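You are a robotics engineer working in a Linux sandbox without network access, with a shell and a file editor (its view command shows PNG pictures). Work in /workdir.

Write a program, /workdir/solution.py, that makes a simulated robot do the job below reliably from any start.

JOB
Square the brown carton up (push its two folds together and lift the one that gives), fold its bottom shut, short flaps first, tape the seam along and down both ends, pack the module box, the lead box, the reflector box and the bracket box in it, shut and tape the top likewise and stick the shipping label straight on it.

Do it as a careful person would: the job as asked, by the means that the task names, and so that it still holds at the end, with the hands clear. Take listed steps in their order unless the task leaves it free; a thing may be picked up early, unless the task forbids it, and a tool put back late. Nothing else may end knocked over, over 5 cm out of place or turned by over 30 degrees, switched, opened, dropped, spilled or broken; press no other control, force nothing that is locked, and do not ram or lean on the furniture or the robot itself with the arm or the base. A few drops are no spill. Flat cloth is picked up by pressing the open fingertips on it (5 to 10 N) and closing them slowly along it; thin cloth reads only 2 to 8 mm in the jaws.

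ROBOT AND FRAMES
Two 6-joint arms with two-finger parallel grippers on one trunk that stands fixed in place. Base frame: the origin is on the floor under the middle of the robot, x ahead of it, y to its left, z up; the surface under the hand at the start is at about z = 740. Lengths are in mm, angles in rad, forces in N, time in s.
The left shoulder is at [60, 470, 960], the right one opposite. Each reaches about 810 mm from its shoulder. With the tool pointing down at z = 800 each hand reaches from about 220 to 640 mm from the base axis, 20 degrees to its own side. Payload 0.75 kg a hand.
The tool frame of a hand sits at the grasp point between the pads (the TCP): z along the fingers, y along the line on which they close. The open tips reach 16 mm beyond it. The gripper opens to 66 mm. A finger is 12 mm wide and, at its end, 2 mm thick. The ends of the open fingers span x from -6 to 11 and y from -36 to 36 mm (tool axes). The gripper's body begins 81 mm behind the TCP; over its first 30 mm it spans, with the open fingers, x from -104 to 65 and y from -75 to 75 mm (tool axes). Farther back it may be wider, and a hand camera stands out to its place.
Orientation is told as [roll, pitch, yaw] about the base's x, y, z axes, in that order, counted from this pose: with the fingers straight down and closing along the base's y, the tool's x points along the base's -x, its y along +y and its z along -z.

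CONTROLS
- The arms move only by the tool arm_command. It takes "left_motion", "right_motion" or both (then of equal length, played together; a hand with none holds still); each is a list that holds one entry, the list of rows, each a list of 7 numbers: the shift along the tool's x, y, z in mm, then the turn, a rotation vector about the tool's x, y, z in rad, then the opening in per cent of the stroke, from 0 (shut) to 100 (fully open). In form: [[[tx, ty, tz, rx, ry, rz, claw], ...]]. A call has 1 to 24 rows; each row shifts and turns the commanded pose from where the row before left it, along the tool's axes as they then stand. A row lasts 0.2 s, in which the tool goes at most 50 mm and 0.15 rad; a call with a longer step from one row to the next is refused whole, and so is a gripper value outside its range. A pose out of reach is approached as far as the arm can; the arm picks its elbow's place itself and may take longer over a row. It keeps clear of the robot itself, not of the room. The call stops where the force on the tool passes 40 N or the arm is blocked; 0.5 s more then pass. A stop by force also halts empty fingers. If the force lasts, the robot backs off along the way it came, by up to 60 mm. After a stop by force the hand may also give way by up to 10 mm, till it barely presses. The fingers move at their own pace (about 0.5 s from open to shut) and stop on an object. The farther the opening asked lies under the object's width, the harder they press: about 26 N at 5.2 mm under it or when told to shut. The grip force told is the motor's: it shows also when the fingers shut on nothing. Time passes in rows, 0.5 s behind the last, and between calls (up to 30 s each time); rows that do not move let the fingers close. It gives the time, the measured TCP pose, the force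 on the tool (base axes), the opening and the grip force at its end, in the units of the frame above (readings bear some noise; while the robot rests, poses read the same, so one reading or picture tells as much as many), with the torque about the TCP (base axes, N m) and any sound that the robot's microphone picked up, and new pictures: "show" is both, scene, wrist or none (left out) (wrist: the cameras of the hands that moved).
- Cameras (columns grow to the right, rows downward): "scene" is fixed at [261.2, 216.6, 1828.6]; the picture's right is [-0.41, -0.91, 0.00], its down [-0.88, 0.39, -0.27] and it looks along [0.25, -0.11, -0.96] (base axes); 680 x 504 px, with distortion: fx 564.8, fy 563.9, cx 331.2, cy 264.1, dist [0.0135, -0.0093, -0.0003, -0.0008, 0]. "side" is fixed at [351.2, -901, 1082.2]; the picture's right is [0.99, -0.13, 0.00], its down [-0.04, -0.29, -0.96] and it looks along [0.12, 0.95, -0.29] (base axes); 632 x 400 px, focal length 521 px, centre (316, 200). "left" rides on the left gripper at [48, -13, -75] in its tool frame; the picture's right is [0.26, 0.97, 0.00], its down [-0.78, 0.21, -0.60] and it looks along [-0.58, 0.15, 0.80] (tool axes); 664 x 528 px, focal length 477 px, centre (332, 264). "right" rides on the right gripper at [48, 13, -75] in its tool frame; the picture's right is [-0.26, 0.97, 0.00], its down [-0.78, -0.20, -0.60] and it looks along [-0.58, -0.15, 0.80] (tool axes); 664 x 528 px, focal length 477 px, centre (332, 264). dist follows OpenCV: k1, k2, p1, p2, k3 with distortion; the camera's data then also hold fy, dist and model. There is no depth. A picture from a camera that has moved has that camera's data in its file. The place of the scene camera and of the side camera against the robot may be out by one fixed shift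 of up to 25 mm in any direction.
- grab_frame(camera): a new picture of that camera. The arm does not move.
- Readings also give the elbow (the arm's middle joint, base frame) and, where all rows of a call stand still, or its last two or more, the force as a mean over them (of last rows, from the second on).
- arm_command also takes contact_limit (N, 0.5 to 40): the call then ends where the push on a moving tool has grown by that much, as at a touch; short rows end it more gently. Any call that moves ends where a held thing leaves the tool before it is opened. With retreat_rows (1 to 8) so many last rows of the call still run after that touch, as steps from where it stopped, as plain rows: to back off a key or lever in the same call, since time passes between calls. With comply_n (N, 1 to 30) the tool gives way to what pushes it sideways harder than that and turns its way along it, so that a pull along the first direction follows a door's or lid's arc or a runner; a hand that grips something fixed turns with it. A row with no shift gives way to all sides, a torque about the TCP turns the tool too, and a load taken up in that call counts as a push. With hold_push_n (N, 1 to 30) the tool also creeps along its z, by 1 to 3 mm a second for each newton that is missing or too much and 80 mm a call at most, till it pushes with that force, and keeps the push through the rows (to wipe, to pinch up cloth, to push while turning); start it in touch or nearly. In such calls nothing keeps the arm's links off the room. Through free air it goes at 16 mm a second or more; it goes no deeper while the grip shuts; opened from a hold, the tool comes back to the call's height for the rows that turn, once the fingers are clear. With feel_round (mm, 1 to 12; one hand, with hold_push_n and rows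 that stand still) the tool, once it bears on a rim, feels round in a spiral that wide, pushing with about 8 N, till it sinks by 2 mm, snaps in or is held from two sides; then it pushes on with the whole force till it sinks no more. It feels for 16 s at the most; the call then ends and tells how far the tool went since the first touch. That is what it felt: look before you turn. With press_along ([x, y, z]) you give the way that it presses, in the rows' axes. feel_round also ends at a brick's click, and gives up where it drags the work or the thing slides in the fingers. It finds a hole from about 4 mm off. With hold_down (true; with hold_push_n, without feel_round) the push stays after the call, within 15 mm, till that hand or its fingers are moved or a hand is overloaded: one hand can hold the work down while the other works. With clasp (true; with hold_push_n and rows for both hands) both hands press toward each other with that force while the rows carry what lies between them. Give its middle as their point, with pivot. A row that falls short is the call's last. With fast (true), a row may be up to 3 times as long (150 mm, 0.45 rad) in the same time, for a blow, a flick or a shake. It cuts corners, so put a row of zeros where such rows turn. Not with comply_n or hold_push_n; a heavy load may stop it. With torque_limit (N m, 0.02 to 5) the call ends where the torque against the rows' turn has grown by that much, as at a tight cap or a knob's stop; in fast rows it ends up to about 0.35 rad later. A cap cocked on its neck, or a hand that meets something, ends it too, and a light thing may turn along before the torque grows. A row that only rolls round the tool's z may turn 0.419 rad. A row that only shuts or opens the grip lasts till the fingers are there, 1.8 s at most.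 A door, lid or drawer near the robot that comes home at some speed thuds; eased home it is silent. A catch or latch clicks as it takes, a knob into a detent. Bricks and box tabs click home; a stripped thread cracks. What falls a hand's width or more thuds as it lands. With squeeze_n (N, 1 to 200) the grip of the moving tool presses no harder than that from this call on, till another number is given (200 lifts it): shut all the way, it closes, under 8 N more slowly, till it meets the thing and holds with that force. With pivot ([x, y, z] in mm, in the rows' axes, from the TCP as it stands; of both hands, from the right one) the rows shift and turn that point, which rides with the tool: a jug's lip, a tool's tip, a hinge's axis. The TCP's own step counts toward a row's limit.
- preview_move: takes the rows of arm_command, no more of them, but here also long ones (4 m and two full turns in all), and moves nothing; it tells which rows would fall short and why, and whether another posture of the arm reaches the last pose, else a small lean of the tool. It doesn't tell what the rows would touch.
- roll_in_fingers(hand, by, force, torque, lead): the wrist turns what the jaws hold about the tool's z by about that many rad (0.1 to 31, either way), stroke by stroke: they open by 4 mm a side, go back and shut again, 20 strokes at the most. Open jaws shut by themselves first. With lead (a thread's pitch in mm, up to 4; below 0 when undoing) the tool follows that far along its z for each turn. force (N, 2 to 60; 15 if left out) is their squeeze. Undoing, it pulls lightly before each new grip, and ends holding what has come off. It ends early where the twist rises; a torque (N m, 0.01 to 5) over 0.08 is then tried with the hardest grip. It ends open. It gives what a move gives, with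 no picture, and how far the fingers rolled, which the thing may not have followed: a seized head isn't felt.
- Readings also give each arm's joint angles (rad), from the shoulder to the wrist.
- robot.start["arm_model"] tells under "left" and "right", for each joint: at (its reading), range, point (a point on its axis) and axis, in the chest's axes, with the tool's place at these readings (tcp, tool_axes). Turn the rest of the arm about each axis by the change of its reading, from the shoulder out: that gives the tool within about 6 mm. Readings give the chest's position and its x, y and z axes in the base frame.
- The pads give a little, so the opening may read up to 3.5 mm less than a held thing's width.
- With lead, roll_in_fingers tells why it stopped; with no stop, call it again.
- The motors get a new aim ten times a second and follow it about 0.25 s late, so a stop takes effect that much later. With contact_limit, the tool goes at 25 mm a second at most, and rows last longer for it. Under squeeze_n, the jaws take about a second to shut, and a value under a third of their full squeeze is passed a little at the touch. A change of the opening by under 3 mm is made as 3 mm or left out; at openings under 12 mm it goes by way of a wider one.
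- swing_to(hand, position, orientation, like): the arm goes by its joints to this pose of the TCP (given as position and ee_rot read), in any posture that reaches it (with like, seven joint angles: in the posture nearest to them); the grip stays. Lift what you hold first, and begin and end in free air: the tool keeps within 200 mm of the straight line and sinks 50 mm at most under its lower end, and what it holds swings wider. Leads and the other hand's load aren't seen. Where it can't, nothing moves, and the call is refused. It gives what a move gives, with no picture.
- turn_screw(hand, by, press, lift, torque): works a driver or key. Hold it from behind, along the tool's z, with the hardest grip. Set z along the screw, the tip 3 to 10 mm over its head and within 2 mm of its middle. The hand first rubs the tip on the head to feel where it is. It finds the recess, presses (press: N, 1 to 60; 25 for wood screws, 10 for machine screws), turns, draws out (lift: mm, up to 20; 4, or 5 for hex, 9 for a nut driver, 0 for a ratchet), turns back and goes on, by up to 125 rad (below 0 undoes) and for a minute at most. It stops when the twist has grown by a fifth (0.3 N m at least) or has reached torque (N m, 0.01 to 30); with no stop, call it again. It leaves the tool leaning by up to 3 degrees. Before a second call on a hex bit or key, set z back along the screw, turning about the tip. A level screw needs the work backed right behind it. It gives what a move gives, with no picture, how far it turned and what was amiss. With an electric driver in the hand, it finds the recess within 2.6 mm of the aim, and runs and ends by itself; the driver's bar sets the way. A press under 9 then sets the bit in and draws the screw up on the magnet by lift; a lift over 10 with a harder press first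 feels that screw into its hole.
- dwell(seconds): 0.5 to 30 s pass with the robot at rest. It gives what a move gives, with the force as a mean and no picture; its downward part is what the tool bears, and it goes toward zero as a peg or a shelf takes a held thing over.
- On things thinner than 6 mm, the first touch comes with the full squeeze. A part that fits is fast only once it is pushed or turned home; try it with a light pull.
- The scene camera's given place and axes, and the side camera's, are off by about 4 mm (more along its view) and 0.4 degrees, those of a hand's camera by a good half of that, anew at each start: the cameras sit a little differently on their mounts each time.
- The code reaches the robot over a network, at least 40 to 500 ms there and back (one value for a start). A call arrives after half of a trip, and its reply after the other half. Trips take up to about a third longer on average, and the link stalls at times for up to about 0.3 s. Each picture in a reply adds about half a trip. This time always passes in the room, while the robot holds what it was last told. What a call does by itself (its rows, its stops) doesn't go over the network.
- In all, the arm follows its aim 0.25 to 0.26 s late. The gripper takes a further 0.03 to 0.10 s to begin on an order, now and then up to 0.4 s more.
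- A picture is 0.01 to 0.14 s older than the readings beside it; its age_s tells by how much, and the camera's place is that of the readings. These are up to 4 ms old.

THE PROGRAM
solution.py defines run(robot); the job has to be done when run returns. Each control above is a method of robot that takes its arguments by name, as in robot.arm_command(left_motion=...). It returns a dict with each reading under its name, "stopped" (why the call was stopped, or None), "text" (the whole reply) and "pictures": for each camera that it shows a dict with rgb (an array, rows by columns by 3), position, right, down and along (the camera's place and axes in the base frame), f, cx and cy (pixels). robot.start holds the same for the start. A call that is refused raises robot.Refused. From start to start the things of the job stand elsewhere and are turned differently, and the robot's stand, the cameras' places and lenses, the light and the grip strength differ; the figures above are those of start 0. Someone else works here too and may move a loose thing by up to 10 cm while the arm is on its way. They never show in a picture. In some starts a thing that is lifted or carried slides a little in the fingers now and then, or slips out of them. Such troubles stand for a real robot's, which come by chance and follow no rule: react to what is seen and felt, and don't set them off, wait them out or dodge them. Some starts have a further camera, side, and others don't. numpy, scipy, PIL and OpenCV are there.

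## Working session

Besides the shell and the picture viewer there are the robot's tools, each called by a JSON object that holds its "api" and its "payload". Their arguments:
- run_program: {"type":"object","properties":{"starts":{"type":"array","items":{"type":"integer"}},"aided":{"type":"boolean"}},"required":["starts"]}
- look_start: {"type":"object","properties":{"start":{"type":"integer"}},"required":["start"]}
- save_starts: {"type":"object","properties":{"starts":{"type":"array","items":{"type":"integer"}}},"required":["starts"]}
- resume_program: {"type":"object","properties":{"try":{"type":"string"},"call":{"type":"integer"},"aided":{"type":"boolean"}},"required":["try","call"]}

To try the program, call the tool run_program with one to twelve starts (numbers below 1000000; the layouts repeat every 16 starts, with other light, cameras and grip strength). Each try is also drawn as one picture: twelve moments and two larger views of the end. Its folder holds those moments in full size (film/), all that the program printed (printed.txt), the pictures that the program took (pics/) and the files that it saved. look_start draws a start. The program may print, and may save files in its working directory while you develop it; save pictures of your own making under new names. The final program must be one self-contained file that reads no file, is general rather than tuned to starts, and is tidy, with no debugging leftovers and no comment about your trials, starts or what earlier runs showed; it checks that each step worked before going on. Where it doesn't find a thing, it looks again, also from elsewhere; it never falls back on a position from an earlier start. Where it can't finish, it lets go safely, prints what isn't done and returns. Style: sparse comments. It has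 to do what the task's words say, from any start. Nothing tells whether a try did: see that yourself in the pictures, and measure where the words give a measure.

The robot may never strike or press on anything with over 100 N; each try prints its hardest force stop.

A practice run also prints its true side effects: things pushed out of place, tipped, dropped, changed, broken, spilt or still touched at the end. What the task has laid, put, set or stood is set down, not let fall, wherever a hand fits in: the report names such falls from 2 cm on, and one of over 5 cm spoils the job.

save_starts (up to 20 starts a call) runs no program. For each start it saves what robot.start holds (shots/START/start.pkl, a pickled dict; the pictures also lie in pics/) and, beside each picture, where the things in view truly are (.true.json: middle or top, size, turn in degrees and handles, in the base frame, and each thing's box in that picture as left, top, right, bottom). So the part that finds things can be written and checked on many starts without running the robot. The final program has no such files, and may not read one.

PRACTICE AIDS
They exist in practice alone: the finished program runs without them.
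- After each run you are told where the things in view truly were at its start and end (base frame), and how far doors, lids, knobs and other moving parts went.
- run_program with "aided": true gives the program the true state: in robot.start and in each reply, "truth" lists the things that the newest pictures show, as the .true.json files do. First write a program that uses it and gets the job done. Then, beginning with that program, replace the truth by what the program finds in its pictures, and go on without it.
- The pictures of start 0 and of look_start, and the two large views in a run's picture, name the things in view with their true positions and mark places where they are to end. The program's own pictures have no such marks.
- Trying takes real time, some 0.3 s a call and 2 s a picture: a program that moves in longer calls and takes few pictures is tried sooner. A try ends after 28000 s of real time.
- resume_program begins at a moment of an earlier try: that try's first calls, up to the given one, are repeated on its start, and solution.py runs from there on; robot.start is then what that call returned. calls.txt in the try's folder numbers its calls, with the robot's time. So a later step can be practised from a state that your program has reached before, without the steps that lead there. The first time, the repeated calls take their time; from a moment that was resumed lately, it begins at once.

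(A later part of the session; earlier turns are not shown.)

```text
truly, at the end (base frame, mm): brown carton middle [381.0, -53.0, 792.0], turned 142.0 degrees; module box middle [451.0, 46.0, 765.0], turned 144.0 degrees; brown carton inside top [427.0, 8.0, 748.0], turned 142.0 degrees; lead box middle [403.0, -17.0, 758.0], turned -127.0 degrees; reflector box middle [406.0, -15.0, 784.0], turned 53.0 degrees; bracket box middle [409.0, -18.0, 811.0], turned 54.0 degrees; shipping label middle [407.0, -14.0, 845.0], turned -127.0 degrees
truly, parts that move: brown carton back bottom flap turns from 90 (shut) to 0 (open) degrees: 0 at the start, -7.1 to 90.3 on the way, 90 at the end; brown carton back wall turns from 90 (shut) to 0 (open) degrees: 178 at the start, 56.9 to 178 on the way, 91.9 at the end; brown carton right bottom flap turns from 90 (shut) to 0 (open) degrees: -0 at the start, -0 to 141.2 on the way, 89.7 at the end; brown carton right wall turns from 90 (shut) to 0 (open) degrees: 2 at the start, 2 to 123.1 on the way, 88.1 at the end; brown carton front bottom flap turns from 90 (shut) to 0 (open) degrees: 0 at the start, -1.5 to 90.3 on the way, 90 at the end; brown carton back top flap turns from 90 (shut) to 0 (open) degrees: 0 at the start, -100.5 to 90.3 on the way, 90.1 at the end; brown carton left bottom flap turns from 90 (shut) to 0 (open) degrees: 0 at the start, 0 to 140.1 on the way, 89.7 at the end; brown carton left wall turns from 90 (shut) to 0 (open) degrees: 2 at the start, 2 to 123.1 on the way, 88.1 at the end
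pack: the module box was moved

start 154: the program ran to its end; ended at 2120 s after 826 calls; force stops 0; side effects: none; picture: runs/128_start154/film.png
truly, at the start (base frame, mm): brown carton middle [440.0, -5.0, 742.0], turned -77.0 degrees; module box middle [536.0, 323.0, 758.0], turned 170.0 degrees; brown carton inside top [397.0, -15.0, 818.0], turned -77.0 degrees; lead box middle [294.0, 340.0, 755.0], turned 82.0 degrees; reflector box middle [410.0, 228.0, 751.0], turned -180.0 degrees; bracket box middle [412.0, -549.0, 756.0], turned 47.0 degrees; shipping label middle [583.0, 154.0, 815.0], turned -86.0 degrees; brown carton back bottom flap middle [387.0, -171.0, 751.0], turned to 0.0 degrees (shut 90.0, open 0.0); brown carton front bottom flap middle [353.0, -24.0, 742.0], turned to 0.0 degrees (shut 90.0, open 0.0); brown carton right bottom flap middle [398.0, -204.0, 744.0], turned to -0.0 degrees (shut 90.0, open 0.0); brown carton left bottom flap middle [349.0, 11.0, 748.0], turned to 0.0 degrees (shut 90.0, open 0.0); brown carton back wall middle [473.0, -151.0, 751.0], turned to 178.0 degrees (shut 90.0, open 0.0); brown carton left wall middle [432.0, 30.0, 748.0], turned to 2.0 degrees (shut 90.0, open 0.0); brown carton back top flap middle [560.0, -131.0, 751.0], turned to 0.0 degrees (shut 90.0, open 0.0); brown carton left top flap middle [515.0, 49.0, 748.0], turned to 0.0 degrees (shut 90.0, open 0.0); label feeder middle [609.0, 156.0, 777.0], turned -86.0 degrees
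truly, at the end (base frame, mm): brown carton middle [353.0, -66.0, 792.0], turned 141.0 degrees; module box middle [433.0, 26.0, 765.0], turned 141.0 degrees; brown carton inside top [401.0, -7.0, 748.0], turned 141.0 degrees; lead box middle [379.0, -32.0, 758.0], turned 51.0 degrees; reflector box middle [378.0, -30.0, 784.0], turned -129.0 degrees; bracket box middle [381.0, -29.0, 811.0], turned -129.0 degrees; shipping label middle [420.0, 18.0, 845.0], turned -128.0 degrees; sensor housing middle [425.0, 800.0, 751.0], turned -80.0 degrees; sensor housing middle [365.0, 875.0, 751.0], turned -96.0 degrees
truly, parts that move: brown carton back bottom flap turns from 90 (shut) to 0 (open) degrees: 0 at the start, -6 to 90.3 on the way, 90 at the end; brown carton front bottom flap turns from 90 (shut) to 0 (open) degrees: 0 at the start, -0.9 to 90.3 on the way, 90 at the end; brown carton right bottom flap turns from 90 (shut) to 0 (open) degrees: -0 at the start, -0 to 139.6 on the way, 89.7 at the end; brown carton left bottom flap turns from 90 (shut) to 0 (open) degrees: 0 at the start, 0 to 140.1 on the way, 89.7 at the end; brown carton back wall turns from 90 (shut) to 0 (open) degrees: 178 at the start, 55.9 to 178 on the way, 90.1 at the end; brown carton left wall turns from 90 (shut) to 0 (open) degrees: 2 at the start, 2 to 124.1 on the way, 89.9 at the end; brown carton back top flap turns from 90 (shut) to 0 (open) degrees: 0 at the start, -99.9 to 90.3 on the way, 90.3 at the end; brown carton left top flap turns from 90 (shut) to 0 (open) degrees: 0 at the start, 0 to 136.7 on the way, 90 at the end
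pack: the module box was moved

start 155: the program ran to its end; ended at 2169 s after 887 calls; force stops 1, the hardest at 40 N; side effects: none; picture: runs/128_start155/film.png
truly, at the start (base frame, mm): brown carton middle [425.0, 55.0, 742.0], turned -90.0 degrees; module box middle [315.0, 315.0, 758.0], turned -88.0 degrees; brown carton inside top [380.0, 55.0, 818.0], turned -90.0 degrees; lead box middle [408.0, 321.0, 755.0], turned 24.0 degrees; reflector box middle [430.0, 435.0, 751.0], turned -18.0 degrees; bracket box middle [387.0, -498.0, 756.0], turned 164.0 degrees; shipping label middle [555.0, 270.0, 815.0], turned -90.0 degrees; brown carton left bottom flap middle [340.0, 90.0, 748.0], turned to 0.0 degrees (shut 90.0, open 0.0); brown carton left wall middle [425.0, 90.0, 748.0], turned to 2.0 degrees (shut 90.0, open 0.0); brown carton back bottom flap middle [336.0, -95.0, 751.0], turned to 0.0 degrees (shut 90.0, open 0.0); brown carton front bottom flap middle [336.0, 55.0, 742.0], turned to 0.0 degrees (shut 90.0, open 0.0); label feeder middle [581.0, 270.0, 777.0], turned -90.0 degrees; brown carton left top flap middle [510.0, 90.0, 748.0], turned to 0.0 degrees (shut 90.0, open 0.0); brown carton back wall middle [425.0, -95.0, 751.0], turned to 178.0 degrees (shut 90.0, open 0.0); brown carton front top flap middle [514.0, 55.0, 742.0], turned to 0.0 degrees (shut 90.0, open 0.0); brown carton back top flap middle [514.0, -95.0, 751.0], turned to 0.0 degrees (shut 90.0, open 0.0)
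truly, at the end (base frame, mm): brown carton middle [377.0, -55.0, 792.0], turned 143.0 degrees; module box middle [447.0, 44.0, 765.0], turned 145.0 degrees; brown carton inside top [422.0, 7.0, 748.0], turned 143.0 degrees; lead box middle [399.0, -20.0, 758.0], turned -127.0 degrees; reflector box middle [403.0, -12.0, 784.0], turned 54.0 degrees; bracket box middle [403.0, -17.0, 811.0], turned 54.0 degrees; shipping label middle [402.0, -16.0, 845.0], turned -126.0 degrees
truly, parts that move: brown carton left bottom flap turns from 90 (shut) to 0 (open) degrees: 0 at the start, 0 to 137.7 on the way, 89.7 at the end; brown carton left wall turns from 90 (shut) to 0 (open) degrees: 2 at the start, 2 to 123.1 on the way, 88.3 at the end; brown carton back bottom flap turns from 90 (shut) to 0 (open) degrees: 0 at the start, -7.6 to 90.3 on the way, 90 at the end; brown carton front bottom flap turns from 90 (shut) to 0 (open) degrees: 0 at the start, -2.2 to 90.3 on the way, 90 at the end; brown carton left top flap turns from 90 (shut) to 0 (open) degrees: 0 at the start, -0.4 to 136.7 on the way, 90 at the end; brown carton back wall turns from 90 (shut) to 0 (open) degrees: 178 at the start, 56.9 to 178 on the way, 91.7 at the end; brown carton front top flap turns from 90 (shut) to 0 (open) degrees: 0 at the start, -101.6 to 90.3 on the way, 90.3 at the end; brown carton back top flap turns from 90 (shut) to 0 (open) degrees: 0 at the start, -98.1 to 90.3 on the way, 90.1 at the end
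   #697 arm_command: stopped in row 2 (right hand): the force on the tool passed its limit at 40 N (the readings are from after the stop); the commanded pose is now the m
fold long flaps: stopped in row 2 (right hand): the force on the tool passed its limit at 40 N (the readings are from after the stop); the commanded pose is now the measu

start 156: the program ran to its end; ended at 2048 s after 766 calls; force stops 0; side effects: none; picture: runs/128_start156/film.png
truly, at the start (base frame, mm): brown carton middle [428.0, 97.0, 742.0], turned -71.0 degrees; module box middle [378.0, 320.0, 758.0], turned -80.0 degrees; brown carton inside top [386.0, 83.0, 818.0], turned -71.0 degrees; lead box middle [484.0, 361.0, 755.0], turned -14.0 degrees; reflector box middle [497.0, 474.0, 751.0], turned 7.0 degrees; bracket box middle [534.0, -449.0, 756.0], turned -41.0 degrees; shipping label middle [637.0, 298.0, 815.0], turned -79.0 degrees; brown carton front bottom flap middle [345.0, 68.0, 742.0], turned to 0.0 degrees (shut 90.0, open 0.0); brown carton back bottom flap middle [394.0, -74.0, 751.0], turned to 0.0 degrees (shut 90.0, open 0.0); brown carton left bottom flap middle [337.0, 102.0, 748.0], turned to 0.0 degrees (shut 90.0, open 0.0); brown carton left top flap middle [497.0, 159.0, 748.0], turned to 0.0 degrees (shut 90.0, open 0.0); brown carton left wall middle [417.0, 130.0, 748.0], turned to 2.0 degrees (shut 90.0, open 0.0); brown carton back wall middle [478.0, -44.0, 751.0], turned to 178.0 degrees (shut 90.0, open 0.0); label feeder middle [662.0, 303.0, 777.0], turned -79.0 degrees; brown carton front top flap middle [512.0, 127.0, 742.0], turned to 0.0 degrees (shut 90.0, open 0.0); brown carton back top flap middle [562.0,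 -15.0, 751.0], turned to 0.0 degrees (shut 90.0, open 0.0)
truly, at the end (base frame, mm): brown carton middle [348.0, -66.0, 792.0], turned 141.0 degrees; module box middle [425.0, 28.0, 765.0], turned -38.0 degrees; brown carton inside top [396.0, -7.0, 748.0], turned 141.0 degrees; lead box middle [373.0, -33.0, 758.0], turned -129.0 degrees; reflector box middle [376.0, -26.0, 784.0], turned 51.0 degrees; bracket box middle [376.0, -30.0, 811.0], turned -129.0 degrees; shipping label middle [414.0, 18.0, 845.0], turned -129.0 degrees
truly, parts that move: brown carton front bottom flap turns from 90 (shut) to 0 (open) degrees: 0 at the start, -0.7 to 90.3 on the way, 90 at the end; brown carton back bottom flap turns from 90 (shut) to 0 (open) degrees: 0 at the start, -7.1 to 90.3 on the way, 90 at the end; brown carton left bottom flap turns from 90 (shut) to 0 (open) degrees: 0 at the start, 0 to 140.5 on the way, 89.7 at the end; brown carton left top flap turns from 90 (shut) to 0 (open) degrees: 0 at the start, 0 to 136.7 on the way, 90 at the end; brown carton left wall turns from 90 (shut) to 0 (open) degrees: 2 at the start, 2 to 124.5 on the way, 90.1 at the end; brown carton back wall turns from 90 (shut) to 0 (open) degrees: 178 at the start, 55.6 to 178 on the way, 89.9 at the end; brown carton front top flap turns from 90 (shut) to 0 (open) degrees: 0 at the start, -99.6 to 90.3 on the way, 90.2 at the end; brown carton back top flap turns from 90 (shut) to 0 (open) degrees: 0 at the start, -99.2 to 90.3 on the way, 90.3 at the end

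start 157: the program ran to its end; ended at 2231 s after 815 calls; force stops 0; side effects: none; picture: runs/128_start157/film.png
truly, at the start (base frame, mm): brown carton middle [425.0, 55.0, 742.0], turned -90.0 degrees; module box middle [305.0, 272.0, 758.0], turned -105.0 degrees; brown carton inside top [380.0, 55.0, 818.0], turned -90.0 degrees; lead box middle [445.0, 244.0, 755.0], turned 174.0 degrees; reflector box middle [401.0, 463.0, 751.0], turned 10.0 degrees; bracket box middle [419.0, -461.0, 756.0], turned 79.0 degrees; shipping label middle [555.0, 270.0, 815.0], turned -90.0 degrees; brown carton back bottom flap middle [336.0, -95.0, 751.0], turned to 0.0 degrees (shut 90.0, open 0.0); brown carton back wall middle [425.0, -95.0, 751.0], turned to 178.0 degrees (shut 90.0, open 0.0); brown carton front bottom flap middle [336.0, 55.0, 742.0], turned to 0.0 degrees (shut 90.0, open 0.0); brown carton left bottom flap middle [340.0, 90.0, 748.0], turned to 0.0 degrees (shut 90.0, open 0.0); brown carton left wall middle [425.0, 90.0, 748.0], turned to 2.0 degrees (shut 90.0, open 0.0); brown carton back top flap middle [514.0, -95.0, 751.0], turned to 0.0 degrees (shut 90.0, open 0.0); brown carton front top flap middle [514.0, 55.0, 742.0], turned to 0.0 degrees (shut 90.0, open 0.0); brown carton left top flap middle [510.0, 90.0, 748.0], turned to 0.0 degrees (shut 90.0, open 0.0); label feeder middle [581.0, 270.0, 777.0], turned -90.0 degrees
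truly, at the end (base frame, mm): brown carton middle [376.0, -54.0, 792.0], turned 142.0 degrees; module box middle [447.0, 45.0, 765.0], turned -37.0 degrees; brown carton inside top [423.0, 7.0, 748.0], turned 142.0 degrees; lead box middle [402.0, -20.0, 758.0], turned 52.0 degrees; reflector box middle [404.0, -15.0, 784.0], turned 54.0 degrees; bracket box middle [403.0, -18.0, 811.0], turned -128.0 degrees; shipping label middle [403.0, -13.0, 845.0], turned -127.0 degrees
truly, parts that move: brown carton back bottom flap turns from 90 (shut) to 0 (open) degrees: 0 at the start, -7.5 to 90.3 on the way, 90 at the end; brown carton back wall turns from 90 (shut) to 0 (open) degrees: 178 at the start, 57.2 to 178 on the way, 91.8 at the end; brown carton front bottom flap turns from 90 (shut) to 0 (open) degrees: 0 at the start, -1.5 to 90.3 on the way, 90 at the end; brown carton left bottom flap turns from 90 (shut) to 0 (open) degrees: 0 at the start, 0 to 140.7 on the way, 89.7 at the end; brown carton left wall turns from 90 (shut) to 0 (open) degrees: 2 at the start, 2 to 122.8 on the way, 88.2 at the end; brown carton back top flap turns from 90 (shut) to 0 (open) degrees: 0 at the start, -98.2 to 90.3 on the way, 90.1 at the end; brown carton front top flap turns from 90 (shut) to 0 (open) degrees: 0 at the start, -100.6 to 90.3 on the way, 90.2 at the end; brown carton left top flap turns from 90 (shut) to 0 (open) degrees: 0 at the start, 0 to 136.8 on the way, 89.9 at the end

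start 158: the program ran to its end; ended at 2028 s after 874 calls; force stops 0; side effects: none; picture: runs/128_start158/film.png
truly, at the start (base frame, mm): brown carton middle [439.0, 115.0, 742.0], turned -90.0 degrees; module box middle [375.0, 404.0, 758.0], turned -98.0 degrees; brown carton inside top [394.0, 115.0, 818.0], turned -90.0 degrees; lead box middle [511.0, 317.0, 755.0], turned -26.0 degrees; reflector box middle [514.0, 432.0, 751.0], turned 161.0 degrees; bracket box middle [437.0, -406.0, 756.0], turned -1.0 degrees; shipping label middle [636.0, 352.0, 815.0], turned -113.0 degrees; brown carton back bottom flap middle [351.0, -35.0, 751.0], turned to 0.0 degrees (shut 90.0, open 0.0); brown carton back wall middle [440.0, -35.0, 751.0], turned to 178.0 degrees (shut 90.0, open 0.0); brown carton front bottom flap middle [350.0, 115.0, 742.0], turned to 0.0 degrees (shut 90.0, open 0.0); brown carton back top flap middle [529.0, -34.0, 751.0], turned to 0.0 degrees (shut 90.0, open 0.0); brown carton left bottom flap middle [354.0, 150.0, 748.0], turned to 0.0 degrees (shut 90.0, open 0.0); brown carton left wall middle [439.0, 150.0, 748.0], turned to 2.0 degrees (shut 90.0, open 0.0); brown carton front top flap middle [528.0, 115.0, 742.0], turned to 0.0 degrees (shut 90.0, open 0.0); brown carton left top flap middle [524.0, 151.0, 748.0], turned to 0.0 degrees (shut 90.0, open 0.0); red tape gun middle [520.0, -262.0, 769.0], turned 1.0 degrees
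truly, at the end (base frame, mm): brown carton middle [346.0, -70.0, 792.0], turned 139.0 degrees; shipping label middle [412.0, 14.0, 845.0], turned -130.0 degrees
truly, parts that move: brown carton back bottom flap turns from 90 (shut) to 0 (open) degrees: 0 at the start, -7.3 to 90.3 on the way, 90 at the end; brown carton back wall turns from 90 (shut) to 0 (open) degrees: 178 at the start, 56 to 178 on the way, 92.6 at the end; brown carton front bottom flap turns from 90 (shut) to 0 (open) degrees: 0 at the start, -1.7 to 90.4 on the way, 90 at the end; brown carton back top flap turns from 90 (shut) to 0 (open) degrees: 0 at the start, -99.6 to 90.3 on the way, 90.3 at the end; brown carton left bottom flap turns from 90 (shut) to 0 (open) degrees: 0 at the start, 0 to 140.6 on the way, 89.7 at the end; brown carton left wall turns from 90 (shut) to 0 (open) degrees: 2 at the start, 2 to 124 on the way, 87.4 at the end; brown carton front top flap turns from 90 (shut) to 0 (open) degrees: 0 at the start, -101.6 to 90.3 on the way, 90.2 at the end; brown carton left top flap turns from 90 (shut) to 0 (open) degrees: 0 at the start, -0.1 to 136.7 on the way, 90 at the end
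   #317 swing_to: heard: thud
   #515 arm_command: stopped in row 6 (right hand): the held thing left the tool; the commanded pose is now the measured one | STOPPED stopped in row 6 (right hand): the 
pack: stopped in row 6 (right hand): the held thing left the tool; the commanded pose is now the measured one
return gun: the gun's way is barred
return gun: the gun's way is barred
return gun: the gun's way is barred
return gun: the gun's way is barred
GAVE UP Failed("the gun's way is barred") ['return_gun:2394', 'arrange:2210', 'with_room:1632', 'cheapest:531', 'cheapest:524', 'trial:1623', 'search:2202', 'cheapest:531
end [873] | true [([346.0, -70.0, 792.0], 139.0, 90)]
```

```bash
cd /workdir; cut -c1-230 runs/128_start147/log.txt; sed -n 1,260p src/f_square.py
```

```text
== ck_00_calibrate: call 55 t 93 cpu 5
  survey [57] [390. 115.] az -19 lying th 2 short 0 long 0 | true [([389.0, 115.0, 742.0], -110.0, 0)] tape gun [ 492.  -170.7    4. ] label [554.3 375.3 -16.4] module box [261.1 456.2  68.1] lead box [382.1 379.7 -32. ] reflector
== ck_01_take_stock: call 57 t 93 cpu 6
  survey [58] [390. 114.] az -19 lying th 0 short 0 long 0 | true [([389.0, 115.0, 742.0], -110.0, 0)]
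  survey [59] [390. 115.] az -19 lying th 2 short 0 long 0 | true [([389.0, 115.0, 742.0], -110.0, 0)]
  glance [68] | true [364.  44. 747.] az 70 axis [ 94 -34   0] th 2 
  glance [89] | true [461. 117. 747.] az 83 axis [ 99 -12   0] th 2 
   lift [-3.1 -5.3  4.3] [-0.  -0.3  1.1] L [-0.6 -1.9  0.9]
   lift [-5.  -6.   3.7] [-0.4 -0.3 -0.1] L [-0.6 -2.   1. ]
   lift [-4.7 -5.9  4.6] [ 0.  -0.4  0.2] L [-0.5 -2.   1. ]
   lift [-4.4 -6.1  4.8] [ 0.3 -0.7 -0.4] L [-0.5 -2.   1. ]
   lift [-4.4 -6.7  3.6] [-0.1 -0.4 -0.1] L [-0.5 -2.   1. ]
   lift [-5.1 -6.5  3.6] [ 0.3 -0.7  0.3] L [-0.5 -2.1  1. ]
   lift [-3.9 -7.5  3.9] [-0.1 -0.   0.6] L [-0.4 -2.1  1. ]
   lift [-5.1 -6.1  2.8] [ 0.4 -0.1  0.7] L [-0.4 -2.1  1. ]
   lift [-3.9 -6.9  3.8] [ 0.1 -0.3  0.4] L [-0.3 -2.2  1. ]
   lift [-4.6 -8.5  4.7] [ 0.4 -0.1 -0.3] L [-0.2 -2.2  1. ]
   lift [-5.1 -9.8  7.2] [ 0.6 -0.7 -0.4] L [-0.2 -2.2  1. ]
   lift [ -5.3 -10.3   5.8] [ 0.5 -1.6 -0.3] L [-0.2 -2.2  1. ]
   lift [ -6.9 -13.2   8.4] [ 0.4 -2.4 -0.3] L [-0.1 -2.2  0.9]
   lift [ -9.6 -15.3   9.6] [ 0.6 -2.7 -0.3] L [-0.1 -2.1  0.9]
   lift [ 0.2 -4.2 -5.7] [ 0.6 -2.8 -5. ] L [-0.1 -2.2  1. ]
   lift [-1.5 -3.5 -6.2] [ 0.4 -1.8 -6.1] L [-0.5 -1.6  0.8]
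   lift [ 6.4  9.3 -2.7] [-0.5  0.5 -1.8] L [-0.6 -1.6  0.2]
   #122 arm_command: left hand out of reach, approached as far as the arm can: row 5 (row 5: the arm would meet the robot's body; short by 3.0 mm and 0.0 rad)
   lift [ 5.8  8.6 -3.4] [-0.7 -0.9 -0.9] L [  0.8   2.6 -93.9]
open flat: the carton is not as it should be
    misses left [-1.   0.5  3.8] F [1.8, 1.6, -0.9] w 66.0 right [0.4 0.1 0.1] F [5.1, -5.3, 3.3] w 66.0
   #156 swing_to: stopped (left hand): the force on the tool passed its limit at 45 N (the readings are from after the stop); the commanded pose is now the measured one | STOPPED stopped (left hand): the force on the t
open flat: stopped (left hand): the force on the tool passed its limit at 45 N (the readings are from after the stop); the commanded pose is now the measured one
    misses left [0. 0. 0.] F [-2.6, 1.6, -3.1] w 66.0 right [-1.9  1.6 -0.6] F [-0.3, -0.5, 0.2] w 66.0
  survey [160] [321. 543.] az -8 lying th 41 short 0 long 0 | true [310. 485. 838.] az 83 axis [ 90 -10 -42] th 41 bb=-6 bt=2
== ck_02_open_flat: call 160 t 283 cpu 25
stand up: there is no room
    misses left [ 0.2  0.4 -0.4] F [0.8, 0.2, -4.8] w 66.0 right [-1.9  1.7 -0.7] F [0.6, -1.2, 0.4] w 66.0
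stand up: there is no room
    misses left [ 0.2  0.4 -0.4] F [0.8, 0.2, -4.8] w 66.0 right [-1.9  1.7 -0.7] F [0.6, -1.2, 0.4] w 66.0
stand up: there is no room
    misses left [ 0.2  0.4 -0.4] F [0.8, 0.2, -4.8] w 66.0 right [-1.9  1.7 -0.7] F [0.6, -1.2, 0.4] w 66.0
stand up: there is no room
    misses left [ 0.2  0.4 -0.4] F [0.8, 0.2, -4.8] w 66.0 right [-1.9  1.7 -0.7] F [0.6, -1.2, 0.4] w 66.0
GAVE UP Failed('there is no room') ['stand_up:1887', 'with_room:1632', 'cheapest:531', 'cheapest:524', 'trial:1621', 'plan_aside:1591', 'cheapest:531']
== ck_failed: call 160 t 283 cpu 26
end [162] | true [310. 485. 838.] az 83 axis [ 90 -10 -42] th 41 bb=-6 bt=2


# ---------------------------------------------------------------- squaring up

PIN_Y = -15.0


def lower_finger(azimuth, tilt, up, opening):
    """Axes and lower fingertip of a leaning hand that has one finger above the other."""
    return tool_axes(lean(azimuth, tilt), up * EZ), vec(3, -up * max(opening / 2 + 1.3, 2.25), 16)


def held_at(frame, point, finger):
    return frame @ tip_at(point, *finger)


def tip_of(arm, frame, finger):
    return apply(inv(frame) @ arm.place(), finger[1])


def feel_table(rig, frame, spots):
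    """The heights at which fingertips read when they rest on the table; spots: {arm: (x, y, finger)}."""
    def light():
        return [arm for arm in spots if arm.force[2] < 17]

    for z, step in ((8, 12), (2, 3), (-0.5, 3), (-3, 3)):
        if light():
            rig.play({arm: line(arm.goal(), held_at(frame, (*spots[arm][:2], z), spots[arm][2]), step) for arm in light()})
    if light():
        rig.play({arm: [arm.goal()] * 2 for arm in light()}, loads={arm: [[(4 * EZ, spots[arm][2][1])]] * 2 for arm in spots})
    heights = [tip_of(arm, frame, spot[2])[2] for arm, spot in spots.items()]
    check(np.abs(heights).max() < 7.5, "a fingertip has not come down on the table")
    return heights


def right_fold(angle):
    return vec(0, -LENGTH / 2 - WIDTH * np.cos(rad(angle)), WIDTH * np.sin(rad(angle)))


def under_fold(x, angle):
    """Where a fingertip bears on the lower wall, just inside the right fold."""
    slope = rad(max(angle, 42))
    return np.maximum(right_fold(angle) + (x, 13 * np.cos(slope), -13 * np.sin(slope)), (-np.inf, -np.inf, 0))


def plan_fold_grip(job, arm, frames):
    y = LENGTH / 2 if arm.side > 0 else right_fold(job.carton.angle)[1]
    options = []
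    for x in (-30, -60, 0, 30, -90):
        for tilt in (14, 5, 24):
            for up in (1, -1):
                finger = lower_finger(-90 * arm.side, tilt, up, 0)
                spots = [(frames[0], 14, 70), *((F, 12, 0) for F in frames), (frames[-1], 10, 70)]
                poses = [held_at(F, (x, y + arm.side * out, z), finger) for F, out, z in spots]
                options.append((abs(x + 30) / 60 + abs(tilt - 14) / 30, poses[:2] + through(poses[1:-1]) + poses[-1:], (x, y, finger)))
    return rate(arm, options, SHUT_HAND, job.solids(), 14)


def plan_pin(job, F):
    options = []
    for azimuth in (0, -10):
        for up in (1, -1):
            steep, flat = (lower_finger(azimuth, tilt, up, 0) for tilt in (30, 47))
            poses = [held_at(F, (x, PIN_Y, z), finger) for x, z, finger in
                     ((-138, 50, steep), (-138, 0, steep), (-123, 4, flat), (-140, 20, flat))]
            options.append((-azimuth / 10 - up / 4, poses, (steep, flat)))
    return rate(job.rig.left, options, SHUT_HAND, job.solids(), 10)


def plan_lift(job, F):
    options = []
    for x in (-105, -85):
        for azimuth in (90, 75, 60):
            for tilt in (42, 36):
                for up in (1, -1):
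                    finger = lower_finger(azimuth, tilt, up, STROKE)
                    spots = [(x, -268, 70), (x, -268, 0)] + [under_fold(x, a) for a in (2, 20, 45, 70, 90, 112)]
                    cost = (x + 105) / 30 + (90 - azimuth) / 40 + (42 - tilt) / 12 - up / 10
                    options.append((cost, [held_at(F, spot, finger) for spot in spots], (x, finger)))
    return rate(job.rig.right, options, OPEN_HAND, job.solids(), 14)


def plan_stand(job, lying):
    """A hand's way from the pinch on the upper flap till the carton stands on its top flaps."""
    F = lying.place
    standing = lying.but(place=planar(max(420, job.edge + 110), F[1, 3] - 40, rad(-91)), lying=False)
    first, last = (carton.frame() @ pose((0, 0, RIM_X + z)) for carton, z in ((lying, 0), (standing, 2)))
    way = [shifted(blend(first, last, t), (20 * np.sin(np.pi * t) ** 0.5 + 45 * np.sin(np.pi * t)) * EZ)
           for t in np.linspace(0, 1, 13)[2:-1]] + [last]
    rim = apply(lying.flap(0, 0), (0, 0, FLAP - 20))
    check(room([pose()], standing.bulk().points(), job.solids()) > 5, "there is no room to stand the carton up")

    def plan(arm):
        options = []
        for azimuth in (30, 20, 40, 10, 0):
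            for shift in (20, 50, -10):
                for up in (1, -1):
                    pinch = pose(rim + arm.side * shift * F[:3, 1], F[:3, :3] @ tool_axes(lean(-arm.side * azimuth, 90), up * EZ))
                    pitched = nudged(pinch, np.r_[0, 0, 0, F[:3, 1] * rad(12)])
                    poses = [pitched @ pose((0, 0, -50)), pitched] + [T @ inv(first) @ pinch for T in way]
                    poses.append(poses[-1] @ pose((0, 0, -50)))
                    options.append((abs(azimuth - 30) / 40 + abs(shift - 20) / 60, poses, poses))
        cost, poses, posture = rate(arm, options, OPEN_HAND, job.solids() + [TOP])
        return cost, (cost, arm, standing, poses, posture)

    return cheapest(plan, [(0, job.rig.left), (0.3, job.rig.right)])


def plan_flat_place(job):
    """Where the flat carton has to lie for both hands to open it and stand it up."""
    here = job.carton.place
    rim = inv(here) @ job.carton.bulk().T
    points = apply(rim, block(*[(-half, half) for half in job.carton.bulk().size / 2], 18))
    least = min(8.0, room([here], points, job.solids()) - 2)
    candidates = [(0.0, [here])] if 455 < here[0, 3] < 490 and abs(heading(here)) < rad(8) else []
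    for x, y, yaw in product((468, 462, 478), here[1, 3] + np.arange(-90, 91, 15), (0, 6, -6, -11)):
        F = planar(x, y, rad(yaw))
        spare = room([F], points, job.solids())
        for way in ([here, F], [here, planar(here[0, 3], y, heading(here)), F]):
            if spare > least and room(through(way, 15, 0.05), points, job.solids()) > least:
                candidates.append((0.1 * len(way) + abs(x - 468) / 30 + abs(y - 60) / 200 + abs(yaw) / 10
                                   + 2 * max(0, 1 - spare / 30) ** 2, way))
                break

    def plan(way):
        F = way[-1]
        cost = plan_pin(job, F)[0] + plan_lift(job, F)[0] + plan_stand(job, job.carton.but(place=F, angle=46))[0] / 2
        grips = [plan_fold_grip(job, arm, way) for arm in job.rig.arms if way[1:]]
        cost += sum(grip[0] for grip in grips) / 2
        return cost, (cost, way, [grip[1:] for grip in grips])

    return cheapest(plan, candidates)


def slide_flat(job):
    """Takes the flat carton between the fingertips by its two folds and slides it to where it is opened."""
    rig = job.rig
    _, way, plans = with_room(job, plan_flat_place, 2.0)
    if not plans:
        return
    here, target = way[0], way[-1]
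    grips = {arm: grip for arm, (grip, _) in zip(rig.arms, plans)}
    for arm, (_, posture) in zip(rig.arms, plans):
        job.go(arm, posture, 0)
    job.glance()
    heights = feel_table(rig, here, {arm: (x, y + 14 * arm.side, finger) for arm, (x, y, finger) in grips.items()})

    def both(F, out, up):
        return {arm: held_at(F, (x, y + arm.side * out, z + up), finger)
                for (arm, (x, y, finger)), z in zip(grips.items(), heights)}

    def go(F, out, up, step):
        rig.play({arm: line(arm.goal(), T, step) for arm, T in both(F, out, up).items()})

    go(here, 14, 1, 3)
    go(here, -2, 1, 3)
    out = max(-2.0, (rig.left.miss() - rig.right.miss()) @ here[:3, 1] / 2 - 6)
    go(here, out, 1, 3)
    job.carton.place = target
    rig.play({arm: [both(F, out, 1)[arm] for F in through(way, 6, 0.025)] for arm in rig.arms})
    go(target, 10, 1, 4)
    go(target, 10, 70, 15)


def pin_flap(rig, F, finger, table):
    """Presses the left fingertips on the strip of the lower flap that stands out under the upper one."""
    arm = rig.left
    for x in (-123.5, -122, -125, -120.5):
        rig.move(arm, held_at(F, (-138, PIN_Y, table + 8), finger), held_at(F, (-135, PIN_Y, table + 6), finger), step=4)
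        rig.settle(arm, within=0.8)
        rig.move(arm, held_at(F, (x - 1.5, PIN_Y, table + 5.5), finger), step=2)
        rig.move(arm, held_at(F, (x, PIN_Y, table + 2), finger), step=1.5)
        arm.load = [(14 * EZ, finger[1])]
        rig.play({arm: [arm.goal()] * 2})
        if 1.3 < tip_of(arm, F, finger)[2] - table < 5.2:
            return x
        arm.load = []
        rig.move(arm, shifted(arm.goal(), 12 * EZ), step=4)
    raise Failed("the fingertips do not get onto the lower flap")


def lift_fold(job):
    """Holds the lower wall down, lifts the right fold and pushes it toward the left one till the creases give."""
    rig = job.rig
    left, right = rig.arms
    seen = job.sight_carton(job.overlook(left, apply(job.carton.place, (-60, -50, 0))), [job.carton])
    check(seen and apart(seen.place, job.carton.place)[0] < 25, "the flat carton is not where it was slid")
    job.carton, F = seen, seen.place
    _, (steep, flat), pin_posture = plan_pin(job, F)
    _, (x, finger), lift_posture = plan_lift(job, F)
    job.go(left, pin_posture, 0)
    job.go(right, lift_posture, STROKE)
    job.glance()
    pin_table, table = feel_table(rig, F, {left: (-138, PIN_Y, steep), right: (x, -268, finger)})
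    pinned = pin_flap(rig, F, steep, pin_table)

    def lift(*angles):
        rig.play({right: [held_at(F, under_fold(x, a) + (0, np.interp(a, (12, 40), (-short, 0)), table), finger) for a in angles]})

    def leave(angles):
        if len(angles):
            lift(*angles)
        rig.move(right, shifted(right.goal(), F[:3, :3] @ (0, -45, 0)), shifted(right.goal(), F[:3, :3] @ (0, -60, 90)), step=15)

    def unpin():
        left.load = []
        rig.move(left, shifted(left.goal(), 8 * EZ), step=4)
        rig.move(left, *(shifted(left.goal(), F[:3, :3] @ d) for d in ((-15, 0, 6), (-28, 0, 30), (-28, 0, 120))), step=12)

    table += 0.5
    rig.move(right, held_at(F, (x, -267, table + 1), finger), step=2)
    # The finger creeps under the fold till it is wedged; if it is held up sooner, it drags on the table.
    for short in range(15, -1, -1):
        lift(2)
        if np.linalg.norm(right.force) > 20:
            if short < 9:
                break
            table += 0.8
    lift(*range(3, 13))
    left.load = [(11 * EZ, steep[1])]
    rig.move(left, held_at(F, (pinned + 1, PIN_Y, pin_table + 2), flat), step=2, turn=0.03)
    lift(*range(13, 25))
    seen = job.sight_carton(rig.look(right), [job.carton.but(angle=22.0)], ("angle",), wide=False)
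    if not (seen and seen.angle > 17 and np.all(np.abs(apply(inv(F), seen.place[:3, 3])) < (14, 8, 1))):
        lift(*range(22, 1, -2))
        rig.move(right, held_at(F, (x, -268, table + 2), finger), held_at(F, (x, -268, 70), finger), step=8)
        unpin()
        raise Failed("the fold has not given")
    job.carton.angle = 46.0
    lift(*range(26, 113, 3), *range(106, 62, -6))
    unpin()
    leave(range(60, 35, -5))


def open_flat(job):
    job.survey(job.carton, job.carton.but(angle=2.0), job.carton.but(angle=40.0), free=("angle",))
    if job.carton.angle < 35:
        if job.carton.angle < 4:
            job.survey(job.carton.but(angle=2.0))
        slide_flat(job)
        lift_fold(job)
        job.survey(free=("angle",))
        check(job.carton.angle > 35, "the carton has fallen flat again")


def stand_up(job):
    """Pinches the upper flap and stands the carton on its top flaps."""
    rig = job.rig
    if job.carton.lying:
        _, arm, standing, poses, posture = with_room(job, lambda job: plan_stand(job, job.carton))
        expected = [standing.but(angle=57.0), job.carton]
        job.go(arm, posture, STROKE)
        job.glance()
        rig.move(arm, poses[1], step=15)
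        try:
            check(rig.grip(arm, 0) < 12, "the fingers have not met the flap")
            rig.move(arm, *poses[2:-1], step=15, turn=0.08)
            job.carton = expected[0]
        finally:
            rig.grip(arm, 50)
```

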